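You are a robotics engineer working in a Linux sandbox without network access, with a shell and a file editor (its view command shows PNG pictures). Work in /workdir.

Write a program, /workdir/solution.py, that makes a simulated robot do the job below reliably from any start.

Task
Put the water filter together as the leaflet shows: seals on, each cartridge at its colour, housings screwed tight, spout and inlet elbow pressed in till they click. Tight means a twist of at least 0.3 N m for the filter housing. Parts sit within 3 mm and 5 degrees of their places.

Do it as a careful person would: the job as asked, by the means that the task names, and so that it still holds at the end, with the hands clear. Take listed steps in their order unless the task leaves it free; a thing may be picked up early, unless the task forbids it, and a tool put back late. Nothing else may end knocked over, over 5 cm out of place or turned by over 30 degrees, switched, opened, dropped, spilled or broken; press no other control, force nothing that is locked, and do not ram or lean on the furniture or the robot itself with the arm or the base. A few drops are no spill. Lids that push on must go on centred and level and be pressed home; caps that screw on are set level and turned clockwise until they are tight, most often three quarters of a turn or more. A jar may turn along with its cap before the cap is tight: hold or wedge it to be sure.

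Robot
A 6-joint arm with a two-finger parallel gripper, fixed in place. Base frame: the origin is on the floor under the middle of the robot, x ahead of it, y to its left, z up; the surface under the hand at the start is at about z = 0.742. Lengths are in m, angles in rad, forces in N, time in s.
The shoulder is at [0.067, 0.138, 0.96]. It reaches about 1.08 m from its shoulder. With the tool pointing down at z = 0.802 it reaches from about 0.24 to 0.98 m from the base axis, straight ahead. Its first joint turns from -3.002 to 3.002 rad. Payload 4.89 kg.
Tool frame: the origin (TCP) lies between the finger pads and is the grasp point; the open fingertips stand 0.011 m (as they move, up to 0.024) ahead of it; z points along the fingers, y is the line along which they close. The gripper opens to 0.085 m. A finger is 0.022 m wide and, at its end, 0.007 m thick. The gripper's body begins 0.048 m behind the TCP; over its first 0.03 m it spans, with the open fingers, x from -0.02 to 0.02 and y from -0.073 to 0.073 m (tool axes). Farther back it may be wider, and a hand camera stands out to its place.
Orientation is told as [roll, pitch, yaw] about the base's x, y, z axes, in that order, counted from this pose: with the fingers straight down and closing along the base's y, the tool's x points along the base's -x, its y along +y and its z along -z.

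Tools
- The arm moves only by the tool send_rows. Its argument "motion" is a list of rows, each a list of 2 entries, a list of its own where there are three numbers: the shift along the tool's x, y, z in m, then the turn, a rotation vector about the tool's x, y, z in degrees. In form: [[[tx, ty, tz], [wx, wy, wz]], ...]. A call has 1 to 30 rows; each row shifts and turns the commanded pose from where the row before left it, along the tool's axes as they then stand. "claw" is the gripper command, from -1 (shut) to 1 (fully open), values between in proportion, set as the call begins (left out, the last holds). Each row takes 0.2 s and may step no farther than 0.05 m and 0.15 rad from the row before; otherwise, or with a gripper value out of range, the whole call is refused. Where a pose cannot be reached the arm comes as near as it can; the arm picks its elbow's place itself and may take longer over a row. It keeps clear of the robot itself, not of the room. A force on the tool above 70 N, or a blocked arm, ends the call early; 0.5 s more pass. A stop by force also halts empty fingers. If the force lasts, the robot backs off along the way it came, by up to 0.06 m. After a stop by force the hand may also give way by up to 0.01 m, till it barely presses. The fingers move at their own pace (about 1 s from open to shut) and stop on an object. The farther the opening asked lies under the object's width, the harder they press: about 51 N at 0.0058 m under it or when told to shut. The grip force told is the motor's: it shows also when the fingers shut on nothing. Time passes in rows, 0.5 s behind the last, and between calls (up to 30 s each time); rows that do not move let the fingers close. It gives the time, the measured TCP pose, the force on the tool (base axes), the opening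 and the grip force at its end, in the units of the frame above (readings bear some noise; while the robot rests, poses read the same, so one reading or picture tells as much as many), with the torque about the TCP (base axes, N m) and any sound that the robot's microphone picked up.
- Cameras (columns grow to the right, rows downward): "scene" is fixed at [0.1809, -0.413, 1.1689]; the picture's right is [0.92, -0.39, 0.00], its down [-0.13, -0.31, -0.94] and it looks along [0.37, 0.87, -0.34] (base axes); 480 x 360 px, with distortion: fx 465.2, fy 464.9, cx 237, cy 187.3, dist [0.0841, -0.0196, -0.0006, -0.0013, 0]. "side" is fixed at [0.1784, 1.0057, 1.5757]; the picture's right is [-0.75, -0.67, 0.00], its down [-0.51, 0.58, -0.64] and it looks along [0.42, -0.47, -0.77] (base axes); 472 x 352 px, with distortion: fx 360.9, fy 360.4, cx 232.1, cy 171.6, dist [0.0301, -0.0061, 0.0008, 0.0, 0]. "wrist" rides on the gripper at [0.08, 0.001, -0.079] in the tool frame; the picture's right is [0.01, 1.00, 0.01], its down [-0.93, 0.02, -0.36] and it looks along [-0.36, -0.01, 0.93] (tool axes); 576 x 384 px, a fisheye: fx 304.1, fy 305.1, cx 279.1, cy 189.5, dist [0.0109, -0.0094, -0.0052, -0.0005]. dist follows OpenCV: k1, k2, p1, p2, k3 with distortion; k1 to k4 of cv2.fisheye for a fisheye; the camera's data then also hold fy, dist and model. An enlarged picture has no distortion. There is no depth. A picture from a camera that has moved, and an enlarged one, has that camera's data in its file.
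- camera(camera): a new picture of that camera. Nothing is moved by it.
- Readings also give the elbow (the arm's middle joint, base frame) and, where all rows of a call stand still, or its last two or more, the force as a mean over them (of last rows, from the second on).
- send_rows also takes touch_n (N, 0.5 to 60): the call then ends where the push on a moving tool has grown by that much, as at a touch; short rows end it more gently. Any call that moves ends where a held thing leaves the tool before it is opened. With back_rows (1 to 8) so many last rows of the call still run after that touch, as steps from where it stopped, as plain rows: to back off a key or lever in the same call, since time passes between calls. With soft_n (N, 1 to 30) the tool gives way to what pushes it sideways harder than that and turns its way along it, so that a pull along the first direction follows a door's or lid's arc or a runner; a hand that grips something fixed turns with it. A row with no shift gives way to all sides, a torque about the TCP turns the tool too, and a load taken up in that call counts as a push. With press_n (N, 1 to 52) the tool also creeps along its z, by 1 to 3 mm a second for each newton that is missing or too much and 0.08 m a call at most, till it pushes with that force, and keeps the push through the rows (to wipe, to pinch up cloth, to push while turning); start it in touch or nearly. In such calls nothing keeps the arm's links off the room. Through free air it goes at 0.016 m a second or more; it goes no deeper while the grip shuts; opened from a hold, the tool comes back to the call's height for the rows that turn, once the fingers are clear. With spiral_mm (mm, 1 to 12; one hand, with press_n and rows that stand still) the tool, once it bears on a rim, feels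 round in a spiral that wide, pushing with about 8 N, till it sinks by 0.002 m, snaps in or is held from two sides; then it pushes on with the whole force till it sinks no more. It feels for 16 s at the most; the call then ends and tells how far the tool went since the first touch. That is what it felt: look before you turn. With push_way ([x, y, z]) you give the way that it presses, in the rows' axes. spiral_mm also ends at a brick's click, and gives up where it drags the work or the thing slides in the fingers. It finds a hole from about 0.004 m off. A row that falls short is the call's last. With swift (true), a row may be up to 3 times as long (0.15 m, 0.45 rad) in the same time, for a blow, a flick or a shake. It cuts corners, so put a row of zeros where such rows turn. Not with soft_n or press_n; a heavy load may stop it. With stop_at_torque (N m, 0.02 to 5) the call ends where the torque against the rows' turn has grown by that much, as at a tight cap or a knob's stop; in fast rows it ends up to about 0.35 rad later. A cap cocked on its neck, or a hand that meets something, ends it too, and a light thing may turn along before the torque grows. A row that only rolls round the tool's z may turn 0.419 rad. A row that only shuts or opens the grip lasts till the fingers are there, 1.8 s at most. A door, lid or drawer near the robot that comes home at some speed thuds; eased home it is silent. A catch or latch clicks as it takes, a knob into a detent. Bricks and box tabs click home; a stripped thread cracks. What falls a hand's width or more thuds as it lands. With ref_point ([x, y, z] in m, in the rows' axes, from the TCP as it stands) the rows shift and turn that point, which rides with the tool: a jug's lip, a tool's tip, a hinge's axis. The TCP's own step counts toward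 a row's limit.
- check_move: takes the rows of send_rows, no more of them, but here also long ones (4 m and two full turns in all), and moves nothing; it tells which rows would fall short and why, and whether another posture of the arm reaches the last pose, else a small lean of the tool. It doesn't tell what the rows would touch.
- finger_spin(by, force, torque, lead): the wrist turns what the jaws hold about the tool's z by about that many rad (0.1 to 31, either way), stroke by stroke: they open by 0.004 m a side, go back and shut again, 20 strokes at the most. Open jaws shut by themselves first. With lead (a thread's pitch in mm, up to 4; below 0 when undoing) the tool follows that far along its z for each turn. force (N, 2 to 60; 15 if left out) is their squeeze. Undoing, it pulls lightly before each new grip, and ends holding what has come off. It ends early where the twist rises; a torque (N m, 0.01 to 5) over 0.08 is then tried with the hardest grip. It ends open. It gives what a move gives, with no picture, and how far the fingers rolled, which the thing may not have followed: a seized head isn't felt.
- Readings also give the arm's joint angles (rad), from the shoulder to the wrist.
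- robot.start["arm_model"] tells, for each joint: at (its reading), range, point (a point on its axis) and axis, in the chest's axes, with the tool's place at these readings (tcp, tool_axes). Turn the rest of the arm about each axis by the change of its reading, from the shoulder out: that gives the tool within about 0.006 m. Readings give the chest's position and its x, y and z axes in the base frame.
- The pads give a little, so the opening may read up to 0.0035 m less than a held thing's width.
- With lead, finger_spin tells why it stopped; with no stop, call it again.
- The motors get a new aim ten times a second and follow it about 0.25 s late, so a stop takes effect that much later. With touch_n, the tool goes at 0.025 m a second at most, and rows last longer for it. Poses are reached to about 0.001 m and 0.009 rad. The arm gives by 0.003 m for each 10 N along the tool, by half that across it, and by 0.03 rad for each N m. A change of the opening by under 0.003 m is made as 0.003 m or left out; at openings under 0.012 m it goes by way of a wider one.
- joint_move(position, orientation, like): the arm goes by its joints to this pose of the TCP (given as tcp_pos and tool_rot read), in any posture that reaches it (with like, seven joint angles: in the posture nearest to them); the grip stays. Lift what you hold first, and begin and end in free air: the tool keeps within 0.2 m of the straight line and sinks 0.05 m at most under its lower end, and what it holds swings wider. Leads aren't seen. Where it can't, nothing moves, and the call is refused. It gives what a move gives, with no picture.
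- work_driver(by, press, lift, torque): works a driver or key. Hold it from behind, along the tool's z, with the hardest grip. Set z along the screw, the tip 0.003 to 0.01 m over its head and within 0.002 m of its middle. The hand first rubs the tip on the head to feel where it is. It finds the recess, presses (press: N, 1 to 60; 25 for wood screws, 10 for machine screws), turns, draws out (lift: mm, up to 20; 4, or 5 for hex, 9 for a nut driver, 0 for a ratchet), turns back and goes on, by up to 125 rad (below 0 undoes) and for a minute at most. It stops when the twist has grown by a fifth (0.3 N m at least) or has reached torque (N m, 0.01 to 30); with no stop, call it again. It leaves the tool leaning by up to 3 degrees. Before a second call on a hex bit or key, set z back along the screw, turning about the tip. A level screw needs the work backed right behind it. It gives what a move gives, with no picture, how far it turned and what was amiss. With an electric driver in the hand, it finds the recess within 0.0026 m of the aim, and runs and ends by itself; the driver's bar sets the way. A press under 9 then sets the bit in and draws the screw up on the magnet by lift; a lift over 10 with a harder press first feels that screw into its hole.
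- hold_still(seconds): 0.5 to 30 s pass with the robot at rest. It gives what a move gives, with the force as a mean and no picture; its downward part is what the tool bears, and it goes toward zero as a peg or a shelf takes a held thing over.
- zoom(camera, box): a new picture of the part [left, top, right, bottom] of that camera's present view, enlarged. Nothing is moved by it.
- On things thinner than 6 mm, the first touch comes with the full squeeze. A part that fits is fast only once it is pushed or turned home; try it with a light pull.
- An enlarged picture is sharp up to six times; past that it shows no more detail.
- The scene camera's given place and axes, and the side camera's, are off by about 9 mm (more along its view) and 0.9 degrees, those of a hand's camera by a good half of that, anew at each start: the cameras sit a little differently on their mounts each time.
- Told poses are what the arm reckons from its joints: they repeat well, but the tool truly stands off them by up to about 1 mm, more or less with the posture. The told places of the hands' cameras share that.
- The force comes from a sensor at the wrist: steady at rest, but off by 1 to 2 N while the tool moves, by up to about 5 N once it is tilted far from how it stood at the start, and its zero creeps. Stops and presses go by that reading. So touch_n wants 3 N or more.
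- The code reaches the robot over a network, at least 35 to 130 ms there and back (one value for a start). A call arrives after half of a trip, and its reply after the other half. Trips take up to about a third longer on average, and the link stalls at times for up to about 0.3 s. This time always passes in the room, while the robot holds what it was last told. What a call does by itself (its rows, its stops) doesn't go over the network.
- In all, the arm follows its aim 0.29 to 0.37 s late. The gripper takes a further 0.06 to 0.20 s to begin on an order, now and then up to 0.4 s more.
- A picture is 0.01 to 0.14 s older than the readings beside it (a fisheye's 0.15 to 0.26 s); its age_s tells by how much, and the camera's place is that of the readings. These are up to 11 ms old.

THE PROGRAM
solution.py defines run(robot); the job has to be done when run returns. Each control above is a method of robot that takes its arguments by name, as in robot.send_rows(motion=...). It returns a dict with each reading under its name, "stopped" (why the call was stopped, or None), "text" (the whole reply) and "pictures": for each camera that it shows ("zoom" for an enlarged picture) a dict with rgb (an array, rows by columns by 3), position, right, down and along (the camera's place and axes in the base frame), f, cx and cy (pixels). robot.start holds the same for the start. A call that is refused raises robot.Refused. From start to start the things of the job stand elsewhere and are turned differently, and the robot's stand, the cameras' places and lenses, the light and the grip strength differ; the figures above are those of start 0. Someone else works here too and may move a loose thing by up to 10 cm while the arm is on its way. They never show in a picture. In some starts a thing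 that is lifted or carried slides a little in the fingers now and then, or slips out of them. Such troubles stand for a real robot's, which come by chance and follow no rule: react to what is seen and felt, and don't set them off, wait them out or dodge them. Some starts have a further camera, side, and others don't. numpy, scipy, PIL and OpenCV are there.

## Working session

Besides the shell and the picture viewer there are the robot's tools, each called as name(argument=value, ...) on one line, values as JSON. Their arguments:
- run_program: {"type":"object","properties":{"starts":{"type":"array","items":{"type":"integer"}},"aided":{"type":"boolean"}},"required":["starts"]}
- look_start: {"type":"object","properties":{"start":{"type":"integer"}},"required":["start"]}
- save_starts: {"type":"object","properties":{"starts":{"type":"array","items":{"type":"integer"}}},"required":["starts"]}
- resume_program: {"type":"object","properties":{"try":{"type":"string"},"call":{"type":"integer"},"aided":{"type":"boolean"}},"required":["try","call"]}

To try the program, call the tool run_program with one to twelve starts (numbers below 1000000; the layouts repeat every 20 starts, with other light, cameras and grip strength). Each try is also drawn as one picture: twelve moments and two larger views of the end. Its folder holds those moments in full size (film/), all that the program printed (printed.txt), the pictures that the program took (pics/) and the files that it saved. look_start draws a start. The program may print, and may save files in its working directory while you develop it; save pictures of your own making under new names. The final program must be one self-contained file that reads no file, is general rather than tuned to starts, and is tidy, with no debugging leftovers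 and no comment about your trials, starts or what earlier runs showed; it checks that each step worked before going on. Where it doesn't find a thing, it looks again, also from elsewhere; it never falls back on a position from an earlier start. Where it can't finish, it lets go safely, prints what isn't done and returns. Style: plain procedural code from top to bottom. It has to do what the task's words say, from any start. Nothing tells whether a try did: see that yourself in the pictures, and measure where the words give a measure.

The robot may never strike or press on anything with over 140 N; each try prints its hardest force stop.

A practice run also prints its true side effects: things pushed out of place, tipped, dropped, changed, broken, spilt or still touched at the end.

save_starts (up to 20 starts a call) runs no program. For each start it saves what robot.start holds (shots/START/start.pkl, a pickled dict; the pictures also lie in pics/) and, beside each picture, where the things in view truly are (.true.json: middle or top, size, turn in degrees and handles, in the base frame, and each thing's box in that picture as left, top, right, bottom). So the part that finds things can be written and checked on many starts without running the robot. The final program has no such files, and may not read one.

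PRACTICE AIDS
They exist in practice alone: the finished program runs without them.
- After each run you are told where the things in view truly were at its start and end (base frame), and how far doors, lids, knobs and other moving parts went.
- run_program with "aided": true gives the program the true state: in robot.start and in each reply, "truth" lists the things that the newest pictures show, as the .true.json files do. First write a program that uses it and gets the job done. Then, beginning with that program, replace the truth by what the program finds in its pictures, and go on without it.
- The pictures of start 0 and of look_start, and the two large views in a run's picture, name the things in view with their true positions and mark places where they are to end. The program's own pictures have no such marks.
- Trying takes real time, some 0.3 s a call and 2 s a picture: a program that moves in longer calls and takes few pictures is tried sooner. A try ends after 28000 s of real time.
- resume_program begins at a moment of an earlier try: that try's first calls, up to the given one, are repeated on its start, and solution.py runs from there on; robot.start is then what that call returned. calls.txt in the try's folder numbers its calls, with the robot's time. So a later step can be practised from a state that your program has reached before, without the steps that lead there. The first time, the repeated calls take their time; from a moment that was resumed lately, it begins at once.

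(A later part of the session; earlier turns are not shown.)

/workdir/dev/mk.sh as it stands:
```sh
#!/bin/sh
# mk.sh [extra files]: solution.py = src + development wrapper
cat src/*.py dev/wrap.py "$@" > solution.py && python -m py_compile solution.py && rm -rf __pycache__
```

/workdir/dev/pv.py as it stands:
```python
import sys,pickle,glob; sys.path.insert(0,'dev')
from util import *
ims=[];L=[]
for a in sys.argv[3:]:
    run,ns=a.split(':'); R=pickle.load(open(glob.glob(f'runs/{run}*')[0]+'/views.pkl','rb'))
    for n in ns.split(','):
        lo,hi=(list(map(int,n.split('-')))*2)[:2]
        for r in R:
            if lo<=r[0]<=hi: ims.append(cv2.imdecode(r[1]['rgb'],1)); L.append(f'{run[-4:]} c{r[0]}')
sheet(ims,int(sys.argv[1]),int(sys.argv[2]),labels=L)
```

resume_program(try="037_start217", call=804)

```text
start 217: the program ran to its end; ended at 1573 s after 132 calls; force stops 0; side effects: none; picture: runs/038_start217/film.png
truly, at the start (base frame, m): filter base middle [0.47, 0.165, 0.77], turned -35.0 degrees; housing seal middle [0.745, 0.123, 0.761], turned -95.0 degrees; white filter cartridge middle [0.692, 0.346, 0.788], turned 104.0 degrees; housing seal middle [0.739, 0.05, 0.761], turned -95.0 degrees; blue filter cartridge middle [0.556, 0.419, 0.788], turned -22.0 degrees; housing seal middle [0.734, -0.024, 0.761], turned -95.0 degrees; black filter cartridge middle [0.638, 0.424, 0.788], turned 135.0 degrees; filter housing middle [0.376, -0.111, 0.768], turned 43.0 degrees; filter housing middle [0.514, -0.186, 0.792], turned -68.0 degrees; filter housing middle [0.672, -0.214, 0.768], turned -26.0 degrees; filter spout middle [0.758, -0.122, 0.757], turned -88.0 degrees; inlet elbow middle [0.787, 0.266, 0.763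], turned 86.0 degrees
truly, at the end (base frame, m): filter base middle [0.47, 0.165, 0.77], turned -35.0 degrees; housing seal middle [0.404, 0.211, 0.779], turned -90.0 degrees; white filter cartridge middle [0.404, 0.212, 0.823], turned 103.0 degrees; housing seal middle [0.47, 0.164, 0.779], turned -118.0 degrees; blue filter cartridge middle [0.471, 0.165, 0.823], turned -22.0 degrees; housing seal middle [0.538, 0.117, 0.779], turned -96.0 degrees; black filter cartridge middle [0.538, 0.118, 0.823], turned 128.0 degrees; filter housing middle [0.47, 0.165, 0.832], turned 117.0 degrees; filter housing middle [0.537, 0.118, 0.832], turned -7.0 degrees; filter housing middle [0.403, 0.212, 0.832], turned 128.0 degrees; filter spout middle [0.576, 0.064, 0.849], turned -35.0 degrees; inlet elbow middle [0.346, 0.253, 0.803], turned -36.0 degrees; spout holder middle [0.72, -0.125, 0.757], turned -105.0 degrees; seal holder middle [0.739, 0.05, 0.75], turned -95.0 degrees; elbow holder middle [0.78, 0.251, 0.757], turned -88.0 degrees; leaflet middle [0.966, 0.095, 0.867], turned -91.0 degrees
The water filter is assembled.
t 1573 real 2276 cpu 81 mishaps at []
```

```bash
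cd /workdir && dev/mk.sh && python dev/smoke.py names; df -h . | tail -1
```

```text
/dev/vda        252G  7.5G   74G  10% /
```

run_program(starts=[220,221,229,237,238,239,226,223,224,227])

```text
start 220: the program ran to its end; ended at 1443 s after 832 calls; force stops 0; side effects: none; picture: runs/039_start220/film.png
truly, at the start (base frame, m): filter base middle [0.572, 0.523, 0.771], turned -95.0 degrees; housing seal middle [0.716, 0.601, 0.76], turned -86.0 degrees; white filter cartridge middle [0.424, 0.643, 0.79], turned 133.0 degrees; housing seal middle [0.721, 0.527, 0.76], turned -86.0 degrees; blue filter cartridge middle [0.656, 0.789, 0.79], turned 106.0 degrees; housing seal middle [0.727, 0.453, 0.76], turned -86.0 degrees; black filter cartridge middle [0.444, 0.793, 0.79], turned -148.0 degrees; filter housing middle [0.53, 0.224, 0.77], turned -73.0 degrees; filter housing middle [0.721, 0.165, 0.77], turned 101.0 degrees; filter housing middle [0.776, 0.351, 0.77], turned 17.0 degrees; filter spout middle [0.567, 0.072, 0.759], turned -130.0 degrees; inlet elbow middle [0.812, 0.676, 0.751], turned 121.0 degrees; spout holder middle [0.587, 0.068, 0.758], turned 96.0 degrees
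truly, at the end (base frame, m): filter base middle [0.573, 0.522, 0.771], turned -95.0 degrees; housing seal middle [0.572, 0.521, 0.781], turned -64.0 degrees; white filter cartridge middle [0.581, 0.607, 0.826], turned 140.0 degrees; housing seal middle [0.565, 0.437, 0.781], turned -72.0 degrees; blue filter cartridge middle [0.573, 0.522, 0.826], turned 109.0 degrees; housing seal middle [0.58, 0.607, 0.781], turned -100.0 degrees; black filter cartridge middle [0.565, 0.438, 0.826], turned -150.0 degrees; filter housing middle [0.58, 0.606, 0.836], turned -114.0 degrees; filter housing middle [0.573, 0.522, 0.836], turned 44.0 degrees; filter housing middle [0.565, 0.437, 0.836], turned 73.0 degrees; filter spout middle [0.536, 0.375, 0.854], turned -96.0 degrees; inlet elbow middle [0.587, 0.679, 0.806], turned -93.0 degrees; spout holder middle [0.587, 0.068, 0.758], turned 96.0 degrees; seal holder middle [0.724, 0.527, 0.75], turned -85.0 degrees
The water filter is assembled.
t 1443 real 3633 cpu 207 mishaps at []

start 221: the program ran to its end; ended at 1666 s after 1055 calls; force stops 0; side effects: none; picture: runs/039_start221/film.png
truly, at the start (base frame, m): filter base middle [0.55, 0.134, 0.779], turned 115.0 degrees; housing seal middle [0.772, 0.199, 0.768], turned -80.0 degrees; white filter cartridge middle [0.386, 0.309, 0.799], turned -109.0 degrees; housing seal middle [0.785, 0.123, 0.768], turned -80.0 degrees; blue filter cartridge middle [0.672, 0.516, 0.799], turned -133.0 degrees; housing seal middle [0.798, 0.048, 0.768], turned -80.0 degrees; black filter cartridge middle [0.549, -0.085, 0.799], turned 100.0 degrees; filter housing middle [0.581, 0.401, 0.803], turned -78.0 degrees; filter housing middle [0.597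, -0.222, 0.777], turned -55.0 degrees; filter housing middle [0.755, -0.179, 0.777], turned -10.0 degrees; filter spout middle [0.778, -0.073, 0.842], turned -83.0 degrees; inlet elbow middle [0.772, 0.295, 0.757], turned -2.0 degrees; seal holder middle [0.785, 0.123, 0.757], turned -80.0 degrees; elbow holder middle [0.84, 0.33, 0.765], turned -98.0 degrees
truly, at the end (base frame, m): filter base middle [0.551, 0.132, 0.779], turned 115.0 degrees; housing seal middle [0.552, 0.132, 0.788], turned -88.0 degrees; white filter cartridge middle [0.589, 0.052, 0.836], turned 81.0 degrees; housing seal middle [0.515, 0.213, 0.788], turned -97.0 degrees; blue filter cartridge middle [0.552, 0.132, 0.836], turned -131.0 degrees; housing seal middle [0.589, 0.052, 0.788], turned -68.0 degrees; black filter cartridge middle [0.514, 0.213, 0.836], turned 105.0 degrees; filter housing middle [0.514, 0.213, 0.846], turned 58.0 degrees; filter housing middle [0.551, 0.132, 0.846], turned 173.0 degrees; filter housing middle [0.589, 0.052, 0.846], turned 100.0 degrees; filter spout middle [0.506, 0.285, 0.865], turned 117.0 degrees; inlet elbow middle [0.622, -0.017, 0.814], turned 115.0 degrees; elbow holder middle [0.84, 0.33, 0.765], turned -98.0 degrees; seal holder middle [0.786, 0.121, 0.757], turned -80.0 degrees
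Mishap with the seal: stopped in row 6: the held thing left the tool
Mishap with the white cartridge: stopped in row 7: the held thing left the tool
The water filter is assembled.
t 1666 real 4632 cpu 190 mishaps at [217, 345]

start 229: the program ran to its end; ended at 1377 s after 867 calls; force stops 0; side effects: none; picture: runs/039_start229/film.png
truly, at the start (base frame, m): filter base middle [0.551, -0.282, 0.772], turned -12.0 degrees; housing seal middle [0.754, -0.474, 0.759], turned -139.0 degrees; white filter cartridge middle [0.904, -0.18, 0.792], turned 97.0 degrees; housing seal middle [0.699, -0.522, 0.759], turned -139.0 degrees; blue filter cartridge middle [0.924, -0.379, 0.792], turned 80.0 degrees; housing seal middle [0.643, -0.569, 0.758], turned -139.0 degrees; black filter cartridge middle [0.793, -0.13, 0.792], turned 57.0 degrees; filter housing middle [0.34, -0.396, 0.77], turned 123.0 degrees; filter housing middle [0.223, -0.566, 0.77], turned 101.0 degrees; filter housing middle [0.386, -0.649, 0.77], turned -63.0 degrees; filter spout middle [0.575, -0.601, 0.765], turned 107.0 degrees; inlet elbow middle [0.912, -0.449, 0.765], turned -2.0 degrees
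truly, at the end (base frame, m): filter base middle [0.551, -0.281, 0.772], turned -13.0 degrees; housing seal middle [0.464, -0.261, 0.782], turned -135.0 degrees; white filter cartridge middle [0.465, -0.261, 0.831], turned 101.0 degrees; housing seal middle [0.551, -0.282, 0.782], turned -140.0 degrees; blue filter cartridge middle [0.552, -0.282, 0.831], turned 86.0 degrees; housing seal middle [0.64, -0.302, 0.782], turned -134.0 degrees; black filter cartridge middle [0.64, -0.303, 0.831], turned 63.0 degrees; filter housing middle [0.464, -0.26, 0.84], turned -29.0 degrees; filter housing middle [0.551, -0.281, 0.84], turned -55.0 degrees; filter housing middle [0.639, -0.302, 0.84], turned 162.0 degrees; filter spout middle [0.62, -0.056, 0.75], turned 73.0 degrees; inlet elbow middle [0.912, -0.449, 0.765], turned -2.0 degrees; seal holder middle [0.701, -0.521, 0.749], turned -139.0 degrees; elbow holder middle [0.881, -0.45, 0.758], turned -102.0 degrees; spout holder middle [0.54, -0.605, 0.758], turned -149.0 degrees; leaflet middle [0.772, -0.721, 0.875], turned -149.0 degrees
Mishap with the housing: the housing is not where it was
Mishap with the elbow: the hand cannot get at the elbow
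Mishap with the elbow: the hand cannot get at the elbow
Mishap with the elbow: the hand cannot get at the elbow
Mishap with the elbow: the hand cannot get at the elbow
Mishap with the elbow: the hand cannot get at the elbow
Stopped: the elbow could not be fitted. Not done: elbow, spout.
t 1377 real 2957 cpu 214 mishaps at [464, 763, 786, 809, 832, 855, 865]

start 237: the program ran to its end; ended at 1416 s after 852 calls; force stops 0; side effects: none; picture: runs/039_start237/film.png
truly, at the start (base frame, m): filter base middle [0.47, 0.165, 0.77], turned -35.0 degrees; housing seal middle [0.745, 0.123, 0.761], turned -95.0 degrees; white filter cartridge middle [0.692, 0.346, 0.788], turned 104.0 degrees; housing seal middle [0.739, 0.05, 0.761], turned -95.0 degrees; blue filter cartridge middle [0.555, 0.419, 0.788], turned -22.0 degrees; housing seal middle [0.734, -0.024, 0.761], turned -95.0 degrees; black filter cartridge middle [0.638, 0.424, 0.788], turned 135.0 degrees; filter housing middle [0.376, -0.111, 0.768], turned 43.0 degrees; filter housing middle [0.514, -0.186, 0.792], turned -68.0 degrees; filter housing middle [0.672, -0.214, 0.768], turned -26.0 degrees; filter spout middle [0.758, -0.123, 0.757], turned -87.0 degrees; inlet elbow middle [0.787, 0.265, 0.763], turned 88.0 degrees; elbow holder middle [0.78, 0.252, 0.757], turned -88.0 degrees; seal holder middle [0.739, 0.05, 0.75], turned -95.0 degrees
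truly, at the end (base frame, m): filter base middle [0.47, 0.165, 0.77], turned -35.0 degrees; housing seal middle [0.471, 0.165, 0.779], turned -74.0 degrees; white filter cartridge middle [0.403, 0.212, 0.823], turned 108.0 degrees; housing seal middle [0.537, 0.118, 0.779], turned -84.0 degrees; blue filter cartridge middle [0.47, 0.166, 0.823], turned -23.0 degrees; housing seal middle [0.404, 0.212, 0.779], turned -96.0 degrees; black filter cartridge middle [0.538, 0.118, 0.823], turned 134.0 degrees; filter housing middle [0.403, 0.212, 0.832], turned 160.0 degrees; filter housing middle [0.537, 0.119, 0.832], turned -1.0 degrees; filter housing middle [0.47, 0.165, 0.832], turned 123.0 degrees; filter spout middle [0.576, 0.065, 0.849], turned -35.0 degrees; inlet elbow middle [0.345, 0.253, 0.803], turned -35.0 degrees; spout holder middle [0.728, -0.128, 0.757], turned -100.0 degrees; seal holder middle [0.739, 0.05, 0.75], turned -95.0 degrees; elbow holder middle [0.78, 0.252, 0.757], turned -88.0 degrees; leaflet middle [0.966, 0.095, 0.867], turned -91.0 degrees
Mishap with the spout: the fingers stopped short of their hold
The water filter is assembled.
t 1416 real 3445 cpu 219 mishaps at [756]

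start 238: the program ran to its end; ended at 834 s after 575 calls; force stops 5, the hardest at 90 N; side effects: none; picture: runs/039_start238/film.png
truly, at the start (base frame, m): filter base middle [0.584, 0.025, 0.78], turned -175.0 degrees; housing seal middle [0.838, -0.081, 0.768], turned -97.0 degrees; white filter cartridge middle [0.646, 0.333, 0.8], turned -173.0 degrees; housing seal middle [0.829, -0.161, 0.768], turned -97.0 degrees; blue filter cartridge middle [0.732, 0.172, 0.8], turned 56.0 degrees; housing seal middle [0.82, -0.24, 0.768], turned -97.0 degrees; black filter cartridge middle [0.812, 0.181, 0.8], turned 148.0 degrees; filter housing middle [0.617, -0.142, 0.778], turned -47.0 degrees; filter housing middle [0.489, -0.379, 0.805], turned -118.0 degrees; filter housing middle [0.592, -0.318, 0.778], turned -124.0 degrees; filter spout middle [0.906, -0.295, 0.758], turned -87.0 degrees; inlet elbow middle [0.849, 0.087, 0.773], turned 104.0 degrees; seal holder middle [0.829, -0.161, 0.757], turned -97.0 degrees
truly, at the end (base frame, m): filter base middle [0.584, 0.025, 0.78], turned -175.0 degrees; housing seal middle [0.675, 0.032, 0.79], turned -138.0 degrees; white filter cartridge middle [0.675, 0.033, 0.839], turned -167.0 degrees; housing seal middle [0.585, 0.025, 0.79], turned -85.0 degrees; blue filter cartridge middle [0.584, 0.026, 0.839], turned 62.0 degrees; housing seal middle [0.494, 0.019, 0.79], turned -25.0 degrees; black filter cartridge middle [0.493, 0.018, 0.839], turned 153.0 degrees; filter housing middle [0.617, -0.142, 0.778], turned -47.0 degrees; filter housing middle [0.478, -0.387, 0.805], turned -119.0 degrees; filter housing middle [0.592, -0.318, 0.778], turned -124.0 degrees; filter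 spout middle [0.906, -0.295, 0.758], turned -87.0 degrees; inlet elbow middle [0.849, 0.087, 0.773], turned 104.0 degrees; elbow holder middle [0.874, 0.059, 0.766], turned -141.0 degrees
Mishap with the seal: the seal has slipped out
Mishap with the housing: stopped in row 11: the force on the tool passed its limit at 77 N (the readings are from after the stop)
Mishap with the housing: stopped in row 1: the force on the tool passed its limit at 90 N (the readings are from after the stop)
Mishap with the housing: stopped in row 6: the force on the tool passed its limit at 86 N (the readings are from after the stop)
Mishap with the housing: stopped in row 1: the force on the tool passed its limit at 84 N (the readings are from after the stop)
Mishap with the housing: stopped in row 6: the force on the tool passed its limit at 76 N (the readings are from after the stop)
Stopped: the housing could not be fitted. Not done: housing, housing, housing, elbow, spout.
t 834 real 1449 cpu 181 mishaps at [246, 475, 498, 519, 542, 563, 573]

start 239: the program ran to its end; ended at 1552 s after 894 calls; force stops 0; side effects: none; picture: runs/039_start239/film.png
truly, at the start (base frame, m): filter base middle [0.558, 0.055, 0.759], turned -167.0 degrees; housing seal middle [0.861, 0.041, 0.748], turned -112.0 degrees; white filter cartridge middle [0.824, 0.274, 0.777], turned -52.0 degrees; housing seal middle [0.835, -0.024, 0.748], turned -112.0 degrees; blue filter cartridge middle [0.806, 0.377, 0.777], turned 55.0 degrees; housing seal middle [0.809, -0.089, 0.748], turned -112.0 degrees; black filter cartridge middle [0.595, 0.199, 0.777], turned 49.0 degrees; filter housing middle [0.582, -0.128, 0.782], turned -153.0 degrees; filter housing middle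 [0.526, -0.257, 0.757], turned -144.0 degrees; filter housing middle [0.771, -0.327, 0.757], turned 140.0 degrees; filter spout middle [0.861, -0.236, 0.747], turned -1.0 degrees; inlet elbow middle [0.873, 0.157, 0.739], turned 1.0 degrees
truly, at the end (base frame, m): filter base middle [0.559, 0.055, 0.759], turned -167.0 degrees; housing seal middle [0.478, 0.036, 0.768], turned -83.0 degrees; white filter cartridge middle [0.639, 0.074, 0.812], turned -48.0 degrees; housing seal middle [0.639, 0.073, 0.768], turned -121.0 degrees; blue filter cartridge middle [0.559, 0.055, 0.812], turned 53.0 degrees; housing seal middle [0.559, 0.054, 0.768], turned -102.0 degrees; black filter cartridge middle [0.479, 0.037, 0.812], turned 53.0 degrees; filter housing middle [0.478, 0.037, 0.821], turned -96.0 degrees; filter housing middle [0.639, 0.073, 0.821], turned -29.0 degrees; filter housing middle [0.559, 0.055, 0.821], turned -170.0 degrees; filter spout middle [0.412, 0.044, 0.839], turned -168.0 degrees; inlet elbow middle [0.709, 0.089, 0.792], turned -168.0 degrees
Mishap with the spout: the hand met something on its way
Mishap with the spout: the hand met something on its way
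The water filter is assembled.
t 1552 real 3628 cpu 308 mishaps at [764, 794]

start 226: the program ran to its end; ended at 1551 s after 938 calls; force stops 0; side effects: none; picture: runs/039_start226/film.png
truly, at the start (base frame, m): filter base middle [0.458, 0.162, 0.759], turned 178.0 degrees; housing seal middle [0.707, 0.332, 0.751], turned -83.0 degrees; white filter cartridge middle [0.404, 0.502, 0.777], turned -117.0 degrees; housing seal middle [0.717, 0.256, 0.751], turned -83.0 degrees; blue filter cartridge middle [0.339, 0.46, 0.777], turned 98.0 degrees; housing seal middle [0.726, 0.18, 0.751], turned -83.0 degrees; black filter cartridge middle [0.543, 0.473, 0.777], turned -57.0 degrees; filter housing middle [0.478, -0.012, 0.757], turned -41.0 degrees; filter housing middle [0.686, -0.113, 0.757], turned 129.0 degrees; filter housing middle [0.609, 0.053, 0.757], turned -174.0 degrees; filter spout middle [0.758, 0.058, 0.747], turned 48.0 degrees; inlet elbow middle [0.676, 0.449, 0.753], turned -109.0 degrees
truly, at the end (base frame, m): filter base middle [0.457, 0.162, 0.759], turned 178.0 degrees; housing seal middle [0.457, 0.162, 0.768], turned -71.0 degrees; white filter cartridge middle [0.538, 0.159, 0.811], turned -115.0 degrees; housing seal middle [0.537, 0.159, 0.768], turned -81.0 degrees; blue filter cartridge middle [0.458, 0.162, 0.811], turned 96.0 degrees; housing seal middle [0.378, 0.164, 0.768], turned -68.0 degrees; black filter cartridge middle [0.377, 0.165, 0.811], turned -61.0 degrees; filter housing middle [0.538, 0.159, 0.82], turned 179.0 degrees; filter housing middle [0.457, 0.162, 0.82], turned -82.0 degrees; filter housing middle [0.377, 0.165, 0.82], turned -28.0 degrees; filter spout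 middle [0.317, 0.189, 0.837], turned 177.0 degrees; inlet elbow middle [0.607, 0.157, 0.791], turned 179.0 degrees
The water filter is assembled.
t 1550 real 3287 cpu 239 mishaps at []

start 223: the program ran to its end; ended at 1442 s after 874 calls; force stops 0; side effects: none; picture: runs/039_start223/film.png
truly, at the start (base frame, m): filter base middle [0.445, 0.133, 0.76], turned -17.0 degrees; housing seal middle [0.672, 0.323, 0.75], turned -77.0 degrees; white filter cartridge middle [0.488, 0.433, 0.779], turned 93.0 degrees; housing seal middle [0.69, 0.25, 0.75], turned -77.0 degrees; blue filter cartridge middle [0.506, 0.354, 0.779], turned -149.0 degrees; housing seal middle [0.707, 0.177, 0.75], turned -77.0 degrees; black filter cartridge middle [0.389, 0.526, 0.779], turned 73.0 degrees; filter housing middle [0.651, 0.456, 0.759], turned 90.0 degrees; filter housing middle [0.535, -0.033, 0.759], turned -51.0 degrees; filter housing middle [0.663, -0.021, 0.759], turned -163.0 degrees; filter spout middle [0.767, 0.088, 0.748], turned -79.0 degrees; inlet elbow middle [0.726, -0.231, 0.74], turned 80.0 degrees; seal holder middle [0.69, 0.25, 0.74], turned -77.0 degrees
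truly, at the end (base frame, m): filter base middle [0.445, 0.134, 0.76], turned -18.0 degrees; housing seal middle [0.446, 0.134, 0.769], turned -76.0 degrees; white filter cartridge middle [0.367, 0.159, 0.814], turned 94.0 degrees; housing seal middle [0.523, 0.107, 0.769], turned -71.0 degrees; blue filter cartridge middle [0.445, 0.134, 0.814], turned -145.0 degrees; housing seal middle [0.365, 0.159, 0.769], turned -81.0 degrees; black filter cartridge middle [0.524, 0.108, 0.814], turned 66.0 degrees; filter housing middle [0.523, 0.108, 0.823], turned 152.0 degrees; filter housing middle [0.366, 0.16, 0.823], turned 169.0 degrees; filter housing middle [0.445, 0.134, 0.823], turned -130.0 degrees; filter spout middle [0.576, 0.067, 0.841], turned -19.0 degrees; inlet elbow middle [0.298, 0.182, 0.794], turned -17.0 degrees; elbow holder middle [0.673, -0.15, 0.748], turned -59.0 degrees; spout holder middle [0.749, 0.068, 0.748], turned -77.0 degrees; seal holder middle [0.69, 0.25, 0.74], turned -77.0 degrees; leaflet middle [0.908, 0.28, 0.856], turned -80.0 degrees
The water filter is assembled.
t 1442 real 2868 cpu 188 mishaps at []

start 224: the program ran to its end; ended at 1448 s after 849 calls; force stops 0; side effects: none; picture: runs/039_start224/film.png
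truly, at the start (base frame, m): filter base middle [0.669, 0.186, 0.765], turned 106.0 degrees; housing seal middle [0.856, 0.239, 0.756], turned -92.0 degrees; white filter cartridge middle [0.641, 0.51, 0.784], turned 5.0 degrees; housing seal middle [0.853, 0.169, 0.756], turned -92.0 degrees; blue filter cartridge middle [0.762, 0.289, 0.784], turned 175.0 degrees; housing seal middle [0.85, 0.098, 0.756], turned -92.0 degrees; black filter cartridge middle [0.611, 0.432, 0.784], turned -103.0 degrees; filter housing middle [0.517, -0.07, 0.764], turned 172.0 degrees; filter housing middle [0.879, 0.379, 0.764], turned 9.0 degrees; filter housing middle [0.836, -0.174, 0.764], turned -26.0 degrees; filter spout middle [0.839, -0.048, 0.754], turned -94.0 degrees; inlet elbow middle [0.595, -0.18, 0.759], turned 31.0 degrees
truly, at the end (base frame, m): filter base middle [0.672, 0.186, 0.765], turned 103.0 degrees; housing seal middle [0.672, 0.186, 0.774], turned -53.0 degrees; white filter cartridge middle [0.692, 0.106, 0.819], turned -4.0 degrees; housing seal middle [0.692, 0.105, 0.774], turned -79.0 degrees; blue filter cartridge middle [0.673, 0.186, 0.819], turned 177.0 degrees; housing seal middle [0.653, 0.266, 0.774], turned -72.0 degrees; black filter cartridge middle [0.654, 0.267, 0.819], turned -113.0 degrees; filter housing middle [0.691, 0.106, 0.828], turned -30.0 degrees; filter housing middle [0.672, 0.186, 0.828], turned 20.0 degrees; filter housing middle [0.653, 0.267, 0.828], turned 28.0 degrees; filter spout middle [0.661, 0.334, 0.846], turned 103.0 degrees; inlet elbow middle [0.707, 0.036, 0.799], turned 101.0 degrees; seal holder middle [0.853, 0.169, 0.746], turned -92.0 degrees
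Mishap with the housing: the housing is not where it was
The water filter is assembled.
t 1448 real 3230 cpu 202 mishaps at [515]

start 227: the program ran to its end; ended at 3205 s after 1802 calls; force stops 5, the hardest at 91 N; side effects: none; picture: runs/039_start227/film.png
truly, at the start (base frame, m): filter base middle [0.329, -0.528, 0.765], turned -119.0 degrees; housing seal middle [0.487, -0.801, 0.757], turned -172.0 degrees; white filter cartridge middle [0.693, -0.651, 0.783], turned -51.0 degrees; housing seal middle [0.407, -0.813, 0.757], turned -172.0 degrees; blue filter cartridge middle [0.606, -0.589, 0.783], turned 6.0 degrees; housing seal middle [0.326, -0.824, 0.757], turned -172.0 degrees; black filter cartridge middle [0.555, -0.496, 0.783], turned 20.0 degrees; filter housing middle [0.142, -0.624, 0.764], turned -92.0 degrees; filter housing middle [0.005, -0.5, 0.764], turned 149.0 degrees; filter housing middle [0.086, -0.784, 0.764], turned 146.0 degrees; filter spout middle [0.226, -0.822, 0.755], turned -18.0 degrees; inlet elbow middle [0.519, -0.666, 0.746], turned 43.0 degrees
truly, at the end (base frame, m): filter base middle [0.329, -0.529, 0.765], turned -119.0 degrees; housing seal middle [0.329, -0.529, 0.774], turned -176.0 degrees; white filter cartridge middle [0.367, -0.46, 0.816], turned -50.0 degrees; housing seal middle [0.29, -0.598, 0.774], turned 178.0 degrees; blue filter cartridge middle [0.329, -0.529, 0.816], turned -1.0 degrees; housing seal middle [0.366, -0.46, 0.774], turned -169.0 degrees; black filter cartridge middle [0.291, -0.598, 0.816], turned 27.0 degrees; filter housing middle [0.329, -0.529, 0.825], turned 28.0 degrees; filter housing middle [0.367, -0.46, 0.825], turned -77.0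 degrees; filter housing middle [0.291, -0.598, 0.825], turned -58.0 degrees; filter spout middle [0.244, -0.64, 0.842], turned -121.0 degrees; inlet elbow middle [0.399, -0.4, 0.797], turned -119.0 degrees; spout holder middle [0.212, -0.793, 0.753], turned -168.0 degrees; seal holder middle [0.405, -0.818, 0.747], turned -174.0 degrees
Mishap with the housing: there is no free way for the arm
Mishap with the housing: the housing is nowhere to be seen
Mishap with the housing: the hand cannot get at the housing
The water filter is assembled.
t 3204 real 5556 cpu 1086 mishaps at [1047, 1298, 1436]
```

```bash
cd /workdir && (head -8 runs/039_start238/log.txt; sed -n '/== housing/,$p' runs/039_start238/log.txt | head -12) | cut -c1-260; sed -n '466,478p' runs/039_start238/all.txt | cut -c1-200; echo; grep -n "measure\|MISHAP\|!\|tour\|==" runs/039_start227/log.txt | grep -v "True\|snap" | cut -c1-150 | head -50; python dev/pv.py 4 380 039_start238:460-500
```

```text
  28 c30 tour 0.48 8
  80 c63 base (583.7 25.2 787.6) t0 mm 1.067 ('white', 'blue', 'black') 
 123 c75 measure elbow True 0.88 (821.4 89.3 774.3) t91 moved 1.4 
 158 c99 measure housing True 0.61 (241.1 -331.0 863.8) t114 moved 77.5 
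 177 c111 measure spout True 0.79 (938.1 -219.6 762.9) t93 moved 1.0 
 177 c111 survey [('bas', 0.91), ('hol', 0.74), ('hol', 0.7), ('sea', 0.67), ('sea', 0.66), ('sea', 0.65), ('car', 0.64), ('car', 0.81), ('car', 0.92), ('elb', 0.88), ('hou', 0.66), ('hou', 0.71), ('hou', 0.61), ('spo', 0.79)]
 177 c111 == seal real 628
 191 c119 measure seal True 0.95 (838.4 -81.1 765.7) t1 moved 1.7 
 676 c464 == housing real 1316
 685 c472 measure housing True 0.76 (623.6 -272.4 778.0) t90 moved 2.2 
 685 c473 take housing w 57 cost 0.0 tilt 45 awk 1.2
 685 c475    ! [] stopped in row 11: the force on the tool passed its limit at 77 N (the readings are from after the stop)
 690 c475 MISHAP stopped in row 11: the force on the tool passed its limit at 77 N (the readings are from after the stop) ['bring', 'take', 'travel', 'follow'] (556.4 -376.7 844.3) t139 0.076 [-2.1, -0.5, 6.2]
 704 c485   base 0.97 moved 0.0 0.0deg 
 714 c493 measure housing True 0.77 (623.3 -272.4 778.4) t90 moved 0.5 
 714 c494 take housing w 57 cost 0.6 tilt 45 awk 1.2
 720 c498    ! [] stopped in row 1: the force on the tool passed its limit at 90 N (the readings are from after the stop)
 721 c498 MISHAP stopped in row 1: the force on the tool passed its limit at 90 N (the readings are from after the stop) ['bring', 'take', 'settle', 'slide', 'follow'] (568.3 -360.3 825.4) t138 0.0692 [-0.5, -1.1, 2.5]
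 736 c508   base 0.97 moved 0.1 0.1deg 
 745 c516 measure housing True 0.83 (623.4 -272.2 777.8) t90 moved 0.6 
466 send_rows {'motion': 11} [ 519.6 -263.6  990. ] [0.4, 1.1, 0.0] [-0.11, 0.08, -0.05] 0.0 
467 hold_still {'seconds': 0.5} [ 519.7 -263.3  990. ] [0.1, 1.2, -0.1] [-0.11, 0.04, -0.03] 0.0 
468 zoom {'camera': 'wrist', 'box': [188.29, 5.64, 366.59, 183.94]} [0] None None None 
469 check_move {'motion': 14} [0] None None None 
470 send_rows {'motion': 14} [ 502.9 -412.9  963.2] [0.6, 1.4, 0.5] [-0.11, 0.1, -0.07] 0.0 
471 hold_still {'seconds': 0.5} [ 502.9 -412.9  963.1] [0.7, 1.4, 0.6] [-0.12, 0.13, -0.07] 0.0 
472 zoom {'camera': 'wrist', 'box': [24.34, 1.0, 212.36, 189.01]} [0] None None None 
473 camera {'camera': 'wrist'} [0] None None None 
474 check_move {'motion': 11} [0] None None None 
475 send_rows {'motion': 11, 'claw': 0.63} [ 556.4 -376.7  844.3] [-2.1, -0.5, 6.2] [-0.15, 0.13, -0.12] 0.076 stopped in row 11: the force on the tool passed its limit at
476 hold_still {'seconds': 2} [ 556.4 -376.   846.6] [-1.9, 0.2, 11.0] [0.01, 0.44, -0.12] 0.0751 
477 send_rows {'motion': 13, 'touch_n': 30} [ 556.3 -376.2  904.4] [-0.7, -0.8, 1.3] [-0.01, 0.0, -0.05] 0.074 
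478 check_move {'motion': 16} [0] None None None 

1:   1 c2 tour 0.48 1
2:  53 c48 tour 0.8 12
4: 141 c88 measure blue cartridge False 0.40 (436.6 -854.7 760.0) t90 moved 0.0 
5: 171 c104 measure blue cartridge False 0.55 (495.0 -675.2 763.5) t90 moved 189.1 
6: 182 c112 measure blue cartridge False 0.41 (523.9 -842.2 760.2) t90 moved 0.0 
7: 196 c120 measure blue cartridge False 0.49 (358.0 -866.7 757.7) t91 moved 0.0 
8: 209 c128 measure blue cartridge False 0.47 (462.2 -852.8 756.6) t90 moved 0.0 
10: 249 c157 measure housing False 0.50 (203.3 -245.7 845.5) t169 moved 104.0 
11: 270 c165 measure housing False 0.51 (204.0 -230.2 745.3) t10 moved 0.0 
12: 292 c173 measure housing False 0.41 (331.2 -930.4 810.2) t91 moved 0.0 
13: 336 c197 measure housing False 0.45 (355.7 -944.9 785.4) t10 moved 137.6 
15: 396 c231 measure housing False 0.25 (1018.9 -645.4 757.0) t90 moved 0.0 
16: 415 c239 measure housing False 0.25 (703.9 -662.1 831.0) t174 moved 0.0 
17: 429 c247 measure housing False 0.25 (700.7 -656.2 843.6) t179 moved 0.0 
18: 439 c253    ! [] stopped in row 6: the force on the tool passed its limit at 70 N (the readings are from after the stop)
19: 441 c253 measure housing False 0.25 (1018.6 -645.4 757.3) t90 moved 0.0 
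20: 449 c261 measure housing False 0.25 (1020.0 -644.5 755.9) t89 moved 0.0 
21: 460 c267    ! [] stopped in row 9: the force on the tool passed its limit at 84 N (the readings are from after the stop)
22: 462 c267 measure housing False 0.19 (935.2 -301.4 824.4) t96 moved 0.0 
23: 462 c269    ! [] stopped in row 3: the force on the tool passed its limit at 91 N (the readings are from after the stop)
24: 469 c269 measure housing False 0.19 (934.6 -301.7 825.1) t100 moved 0.0 
25: 469 c271    ! [] stopped in row 4: the force on the tool passed its limit at 70 N (the readings are from after the stop)
26: 472 c271 measure housing False 0.25 (1019.8 -643.7 756.1) t89 moved 0.0 
27: 472 c273    ! [] stopped in row 4: the force on the tool passed its limit at 88 N (the readings are from after the stop)
28: 475 c273 measure housing False 0.25 (1018.4 -645.4 757.4) t90 moved 0.0 
29: 484 c281 measure housing False 0.25 (1019.5 -644.7 756.4) t89 moved 0.0 
30: 500 c293 measure spout False 0.45 (576.9 -884.3 750.0) t0 moved 0.0 
31: 598 c329 measure spout False 0.64 (252.3 -1014.5 751.1) t28 moved 278.1 
32: 638 c341 measure spout False 0.58 (594.2 -896.4 785.3) t22 moved 0.0 
33: 674 c353 measure spout False 0.55 (573.7 -929.3 755.0) t0 moved 0.0 
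36: 772 c389 == seal real 1368
38: 875 c434 measure spout False 0.54 (327.1 -959.1 737.9) t0 moved 9.0 
39: 924 c464 tour 0.48 8
40:1016 c500 measure spout False 0.41 (578.4 1.3 763.4) t1 moved 68.0 
41:1052 c512 measure spout False 0.61 (535.5 -27.5 817.0) t83 moved 0.0 
49:1196 c586 == seal real 1842
57:1267 c637 == seal real 1921
65:1337 c691 == white cartridge real 2001
66:1346 c699 measure white cartridge False 0.67 (-31.0 -466.1 788.5) t92 moved 0.0 
67:1380 c729 tour 0.48 8
75:1443 c765 == blue cartridge real 2154
76:1475 c795 tour 0.48 8
84:1537 c832 == black cartridge real 2278
92:1592 c869 == housing real 2385
93:1628 c893 measure housing False 0.51 (180.1 -236.6 867.9) t177 moved 59.2 
94:1667 c923 tour 0.48 8
106:1830 c1002 == housing real 3070
107:1863 c1032 tour 0.48 8
110:1879 c1043    ! ["would fall short: row 15, 16 (row 15: the arm would meet the robot's body; short by 0.01 m and 0.122 rad; no clear posture reach
111:1879 c1044    ! ["would fall short: row 17, 18 (row 17: the arm would meet the robot's body; short by 0.004 m and 0.0 rad; no clear posture reache
```

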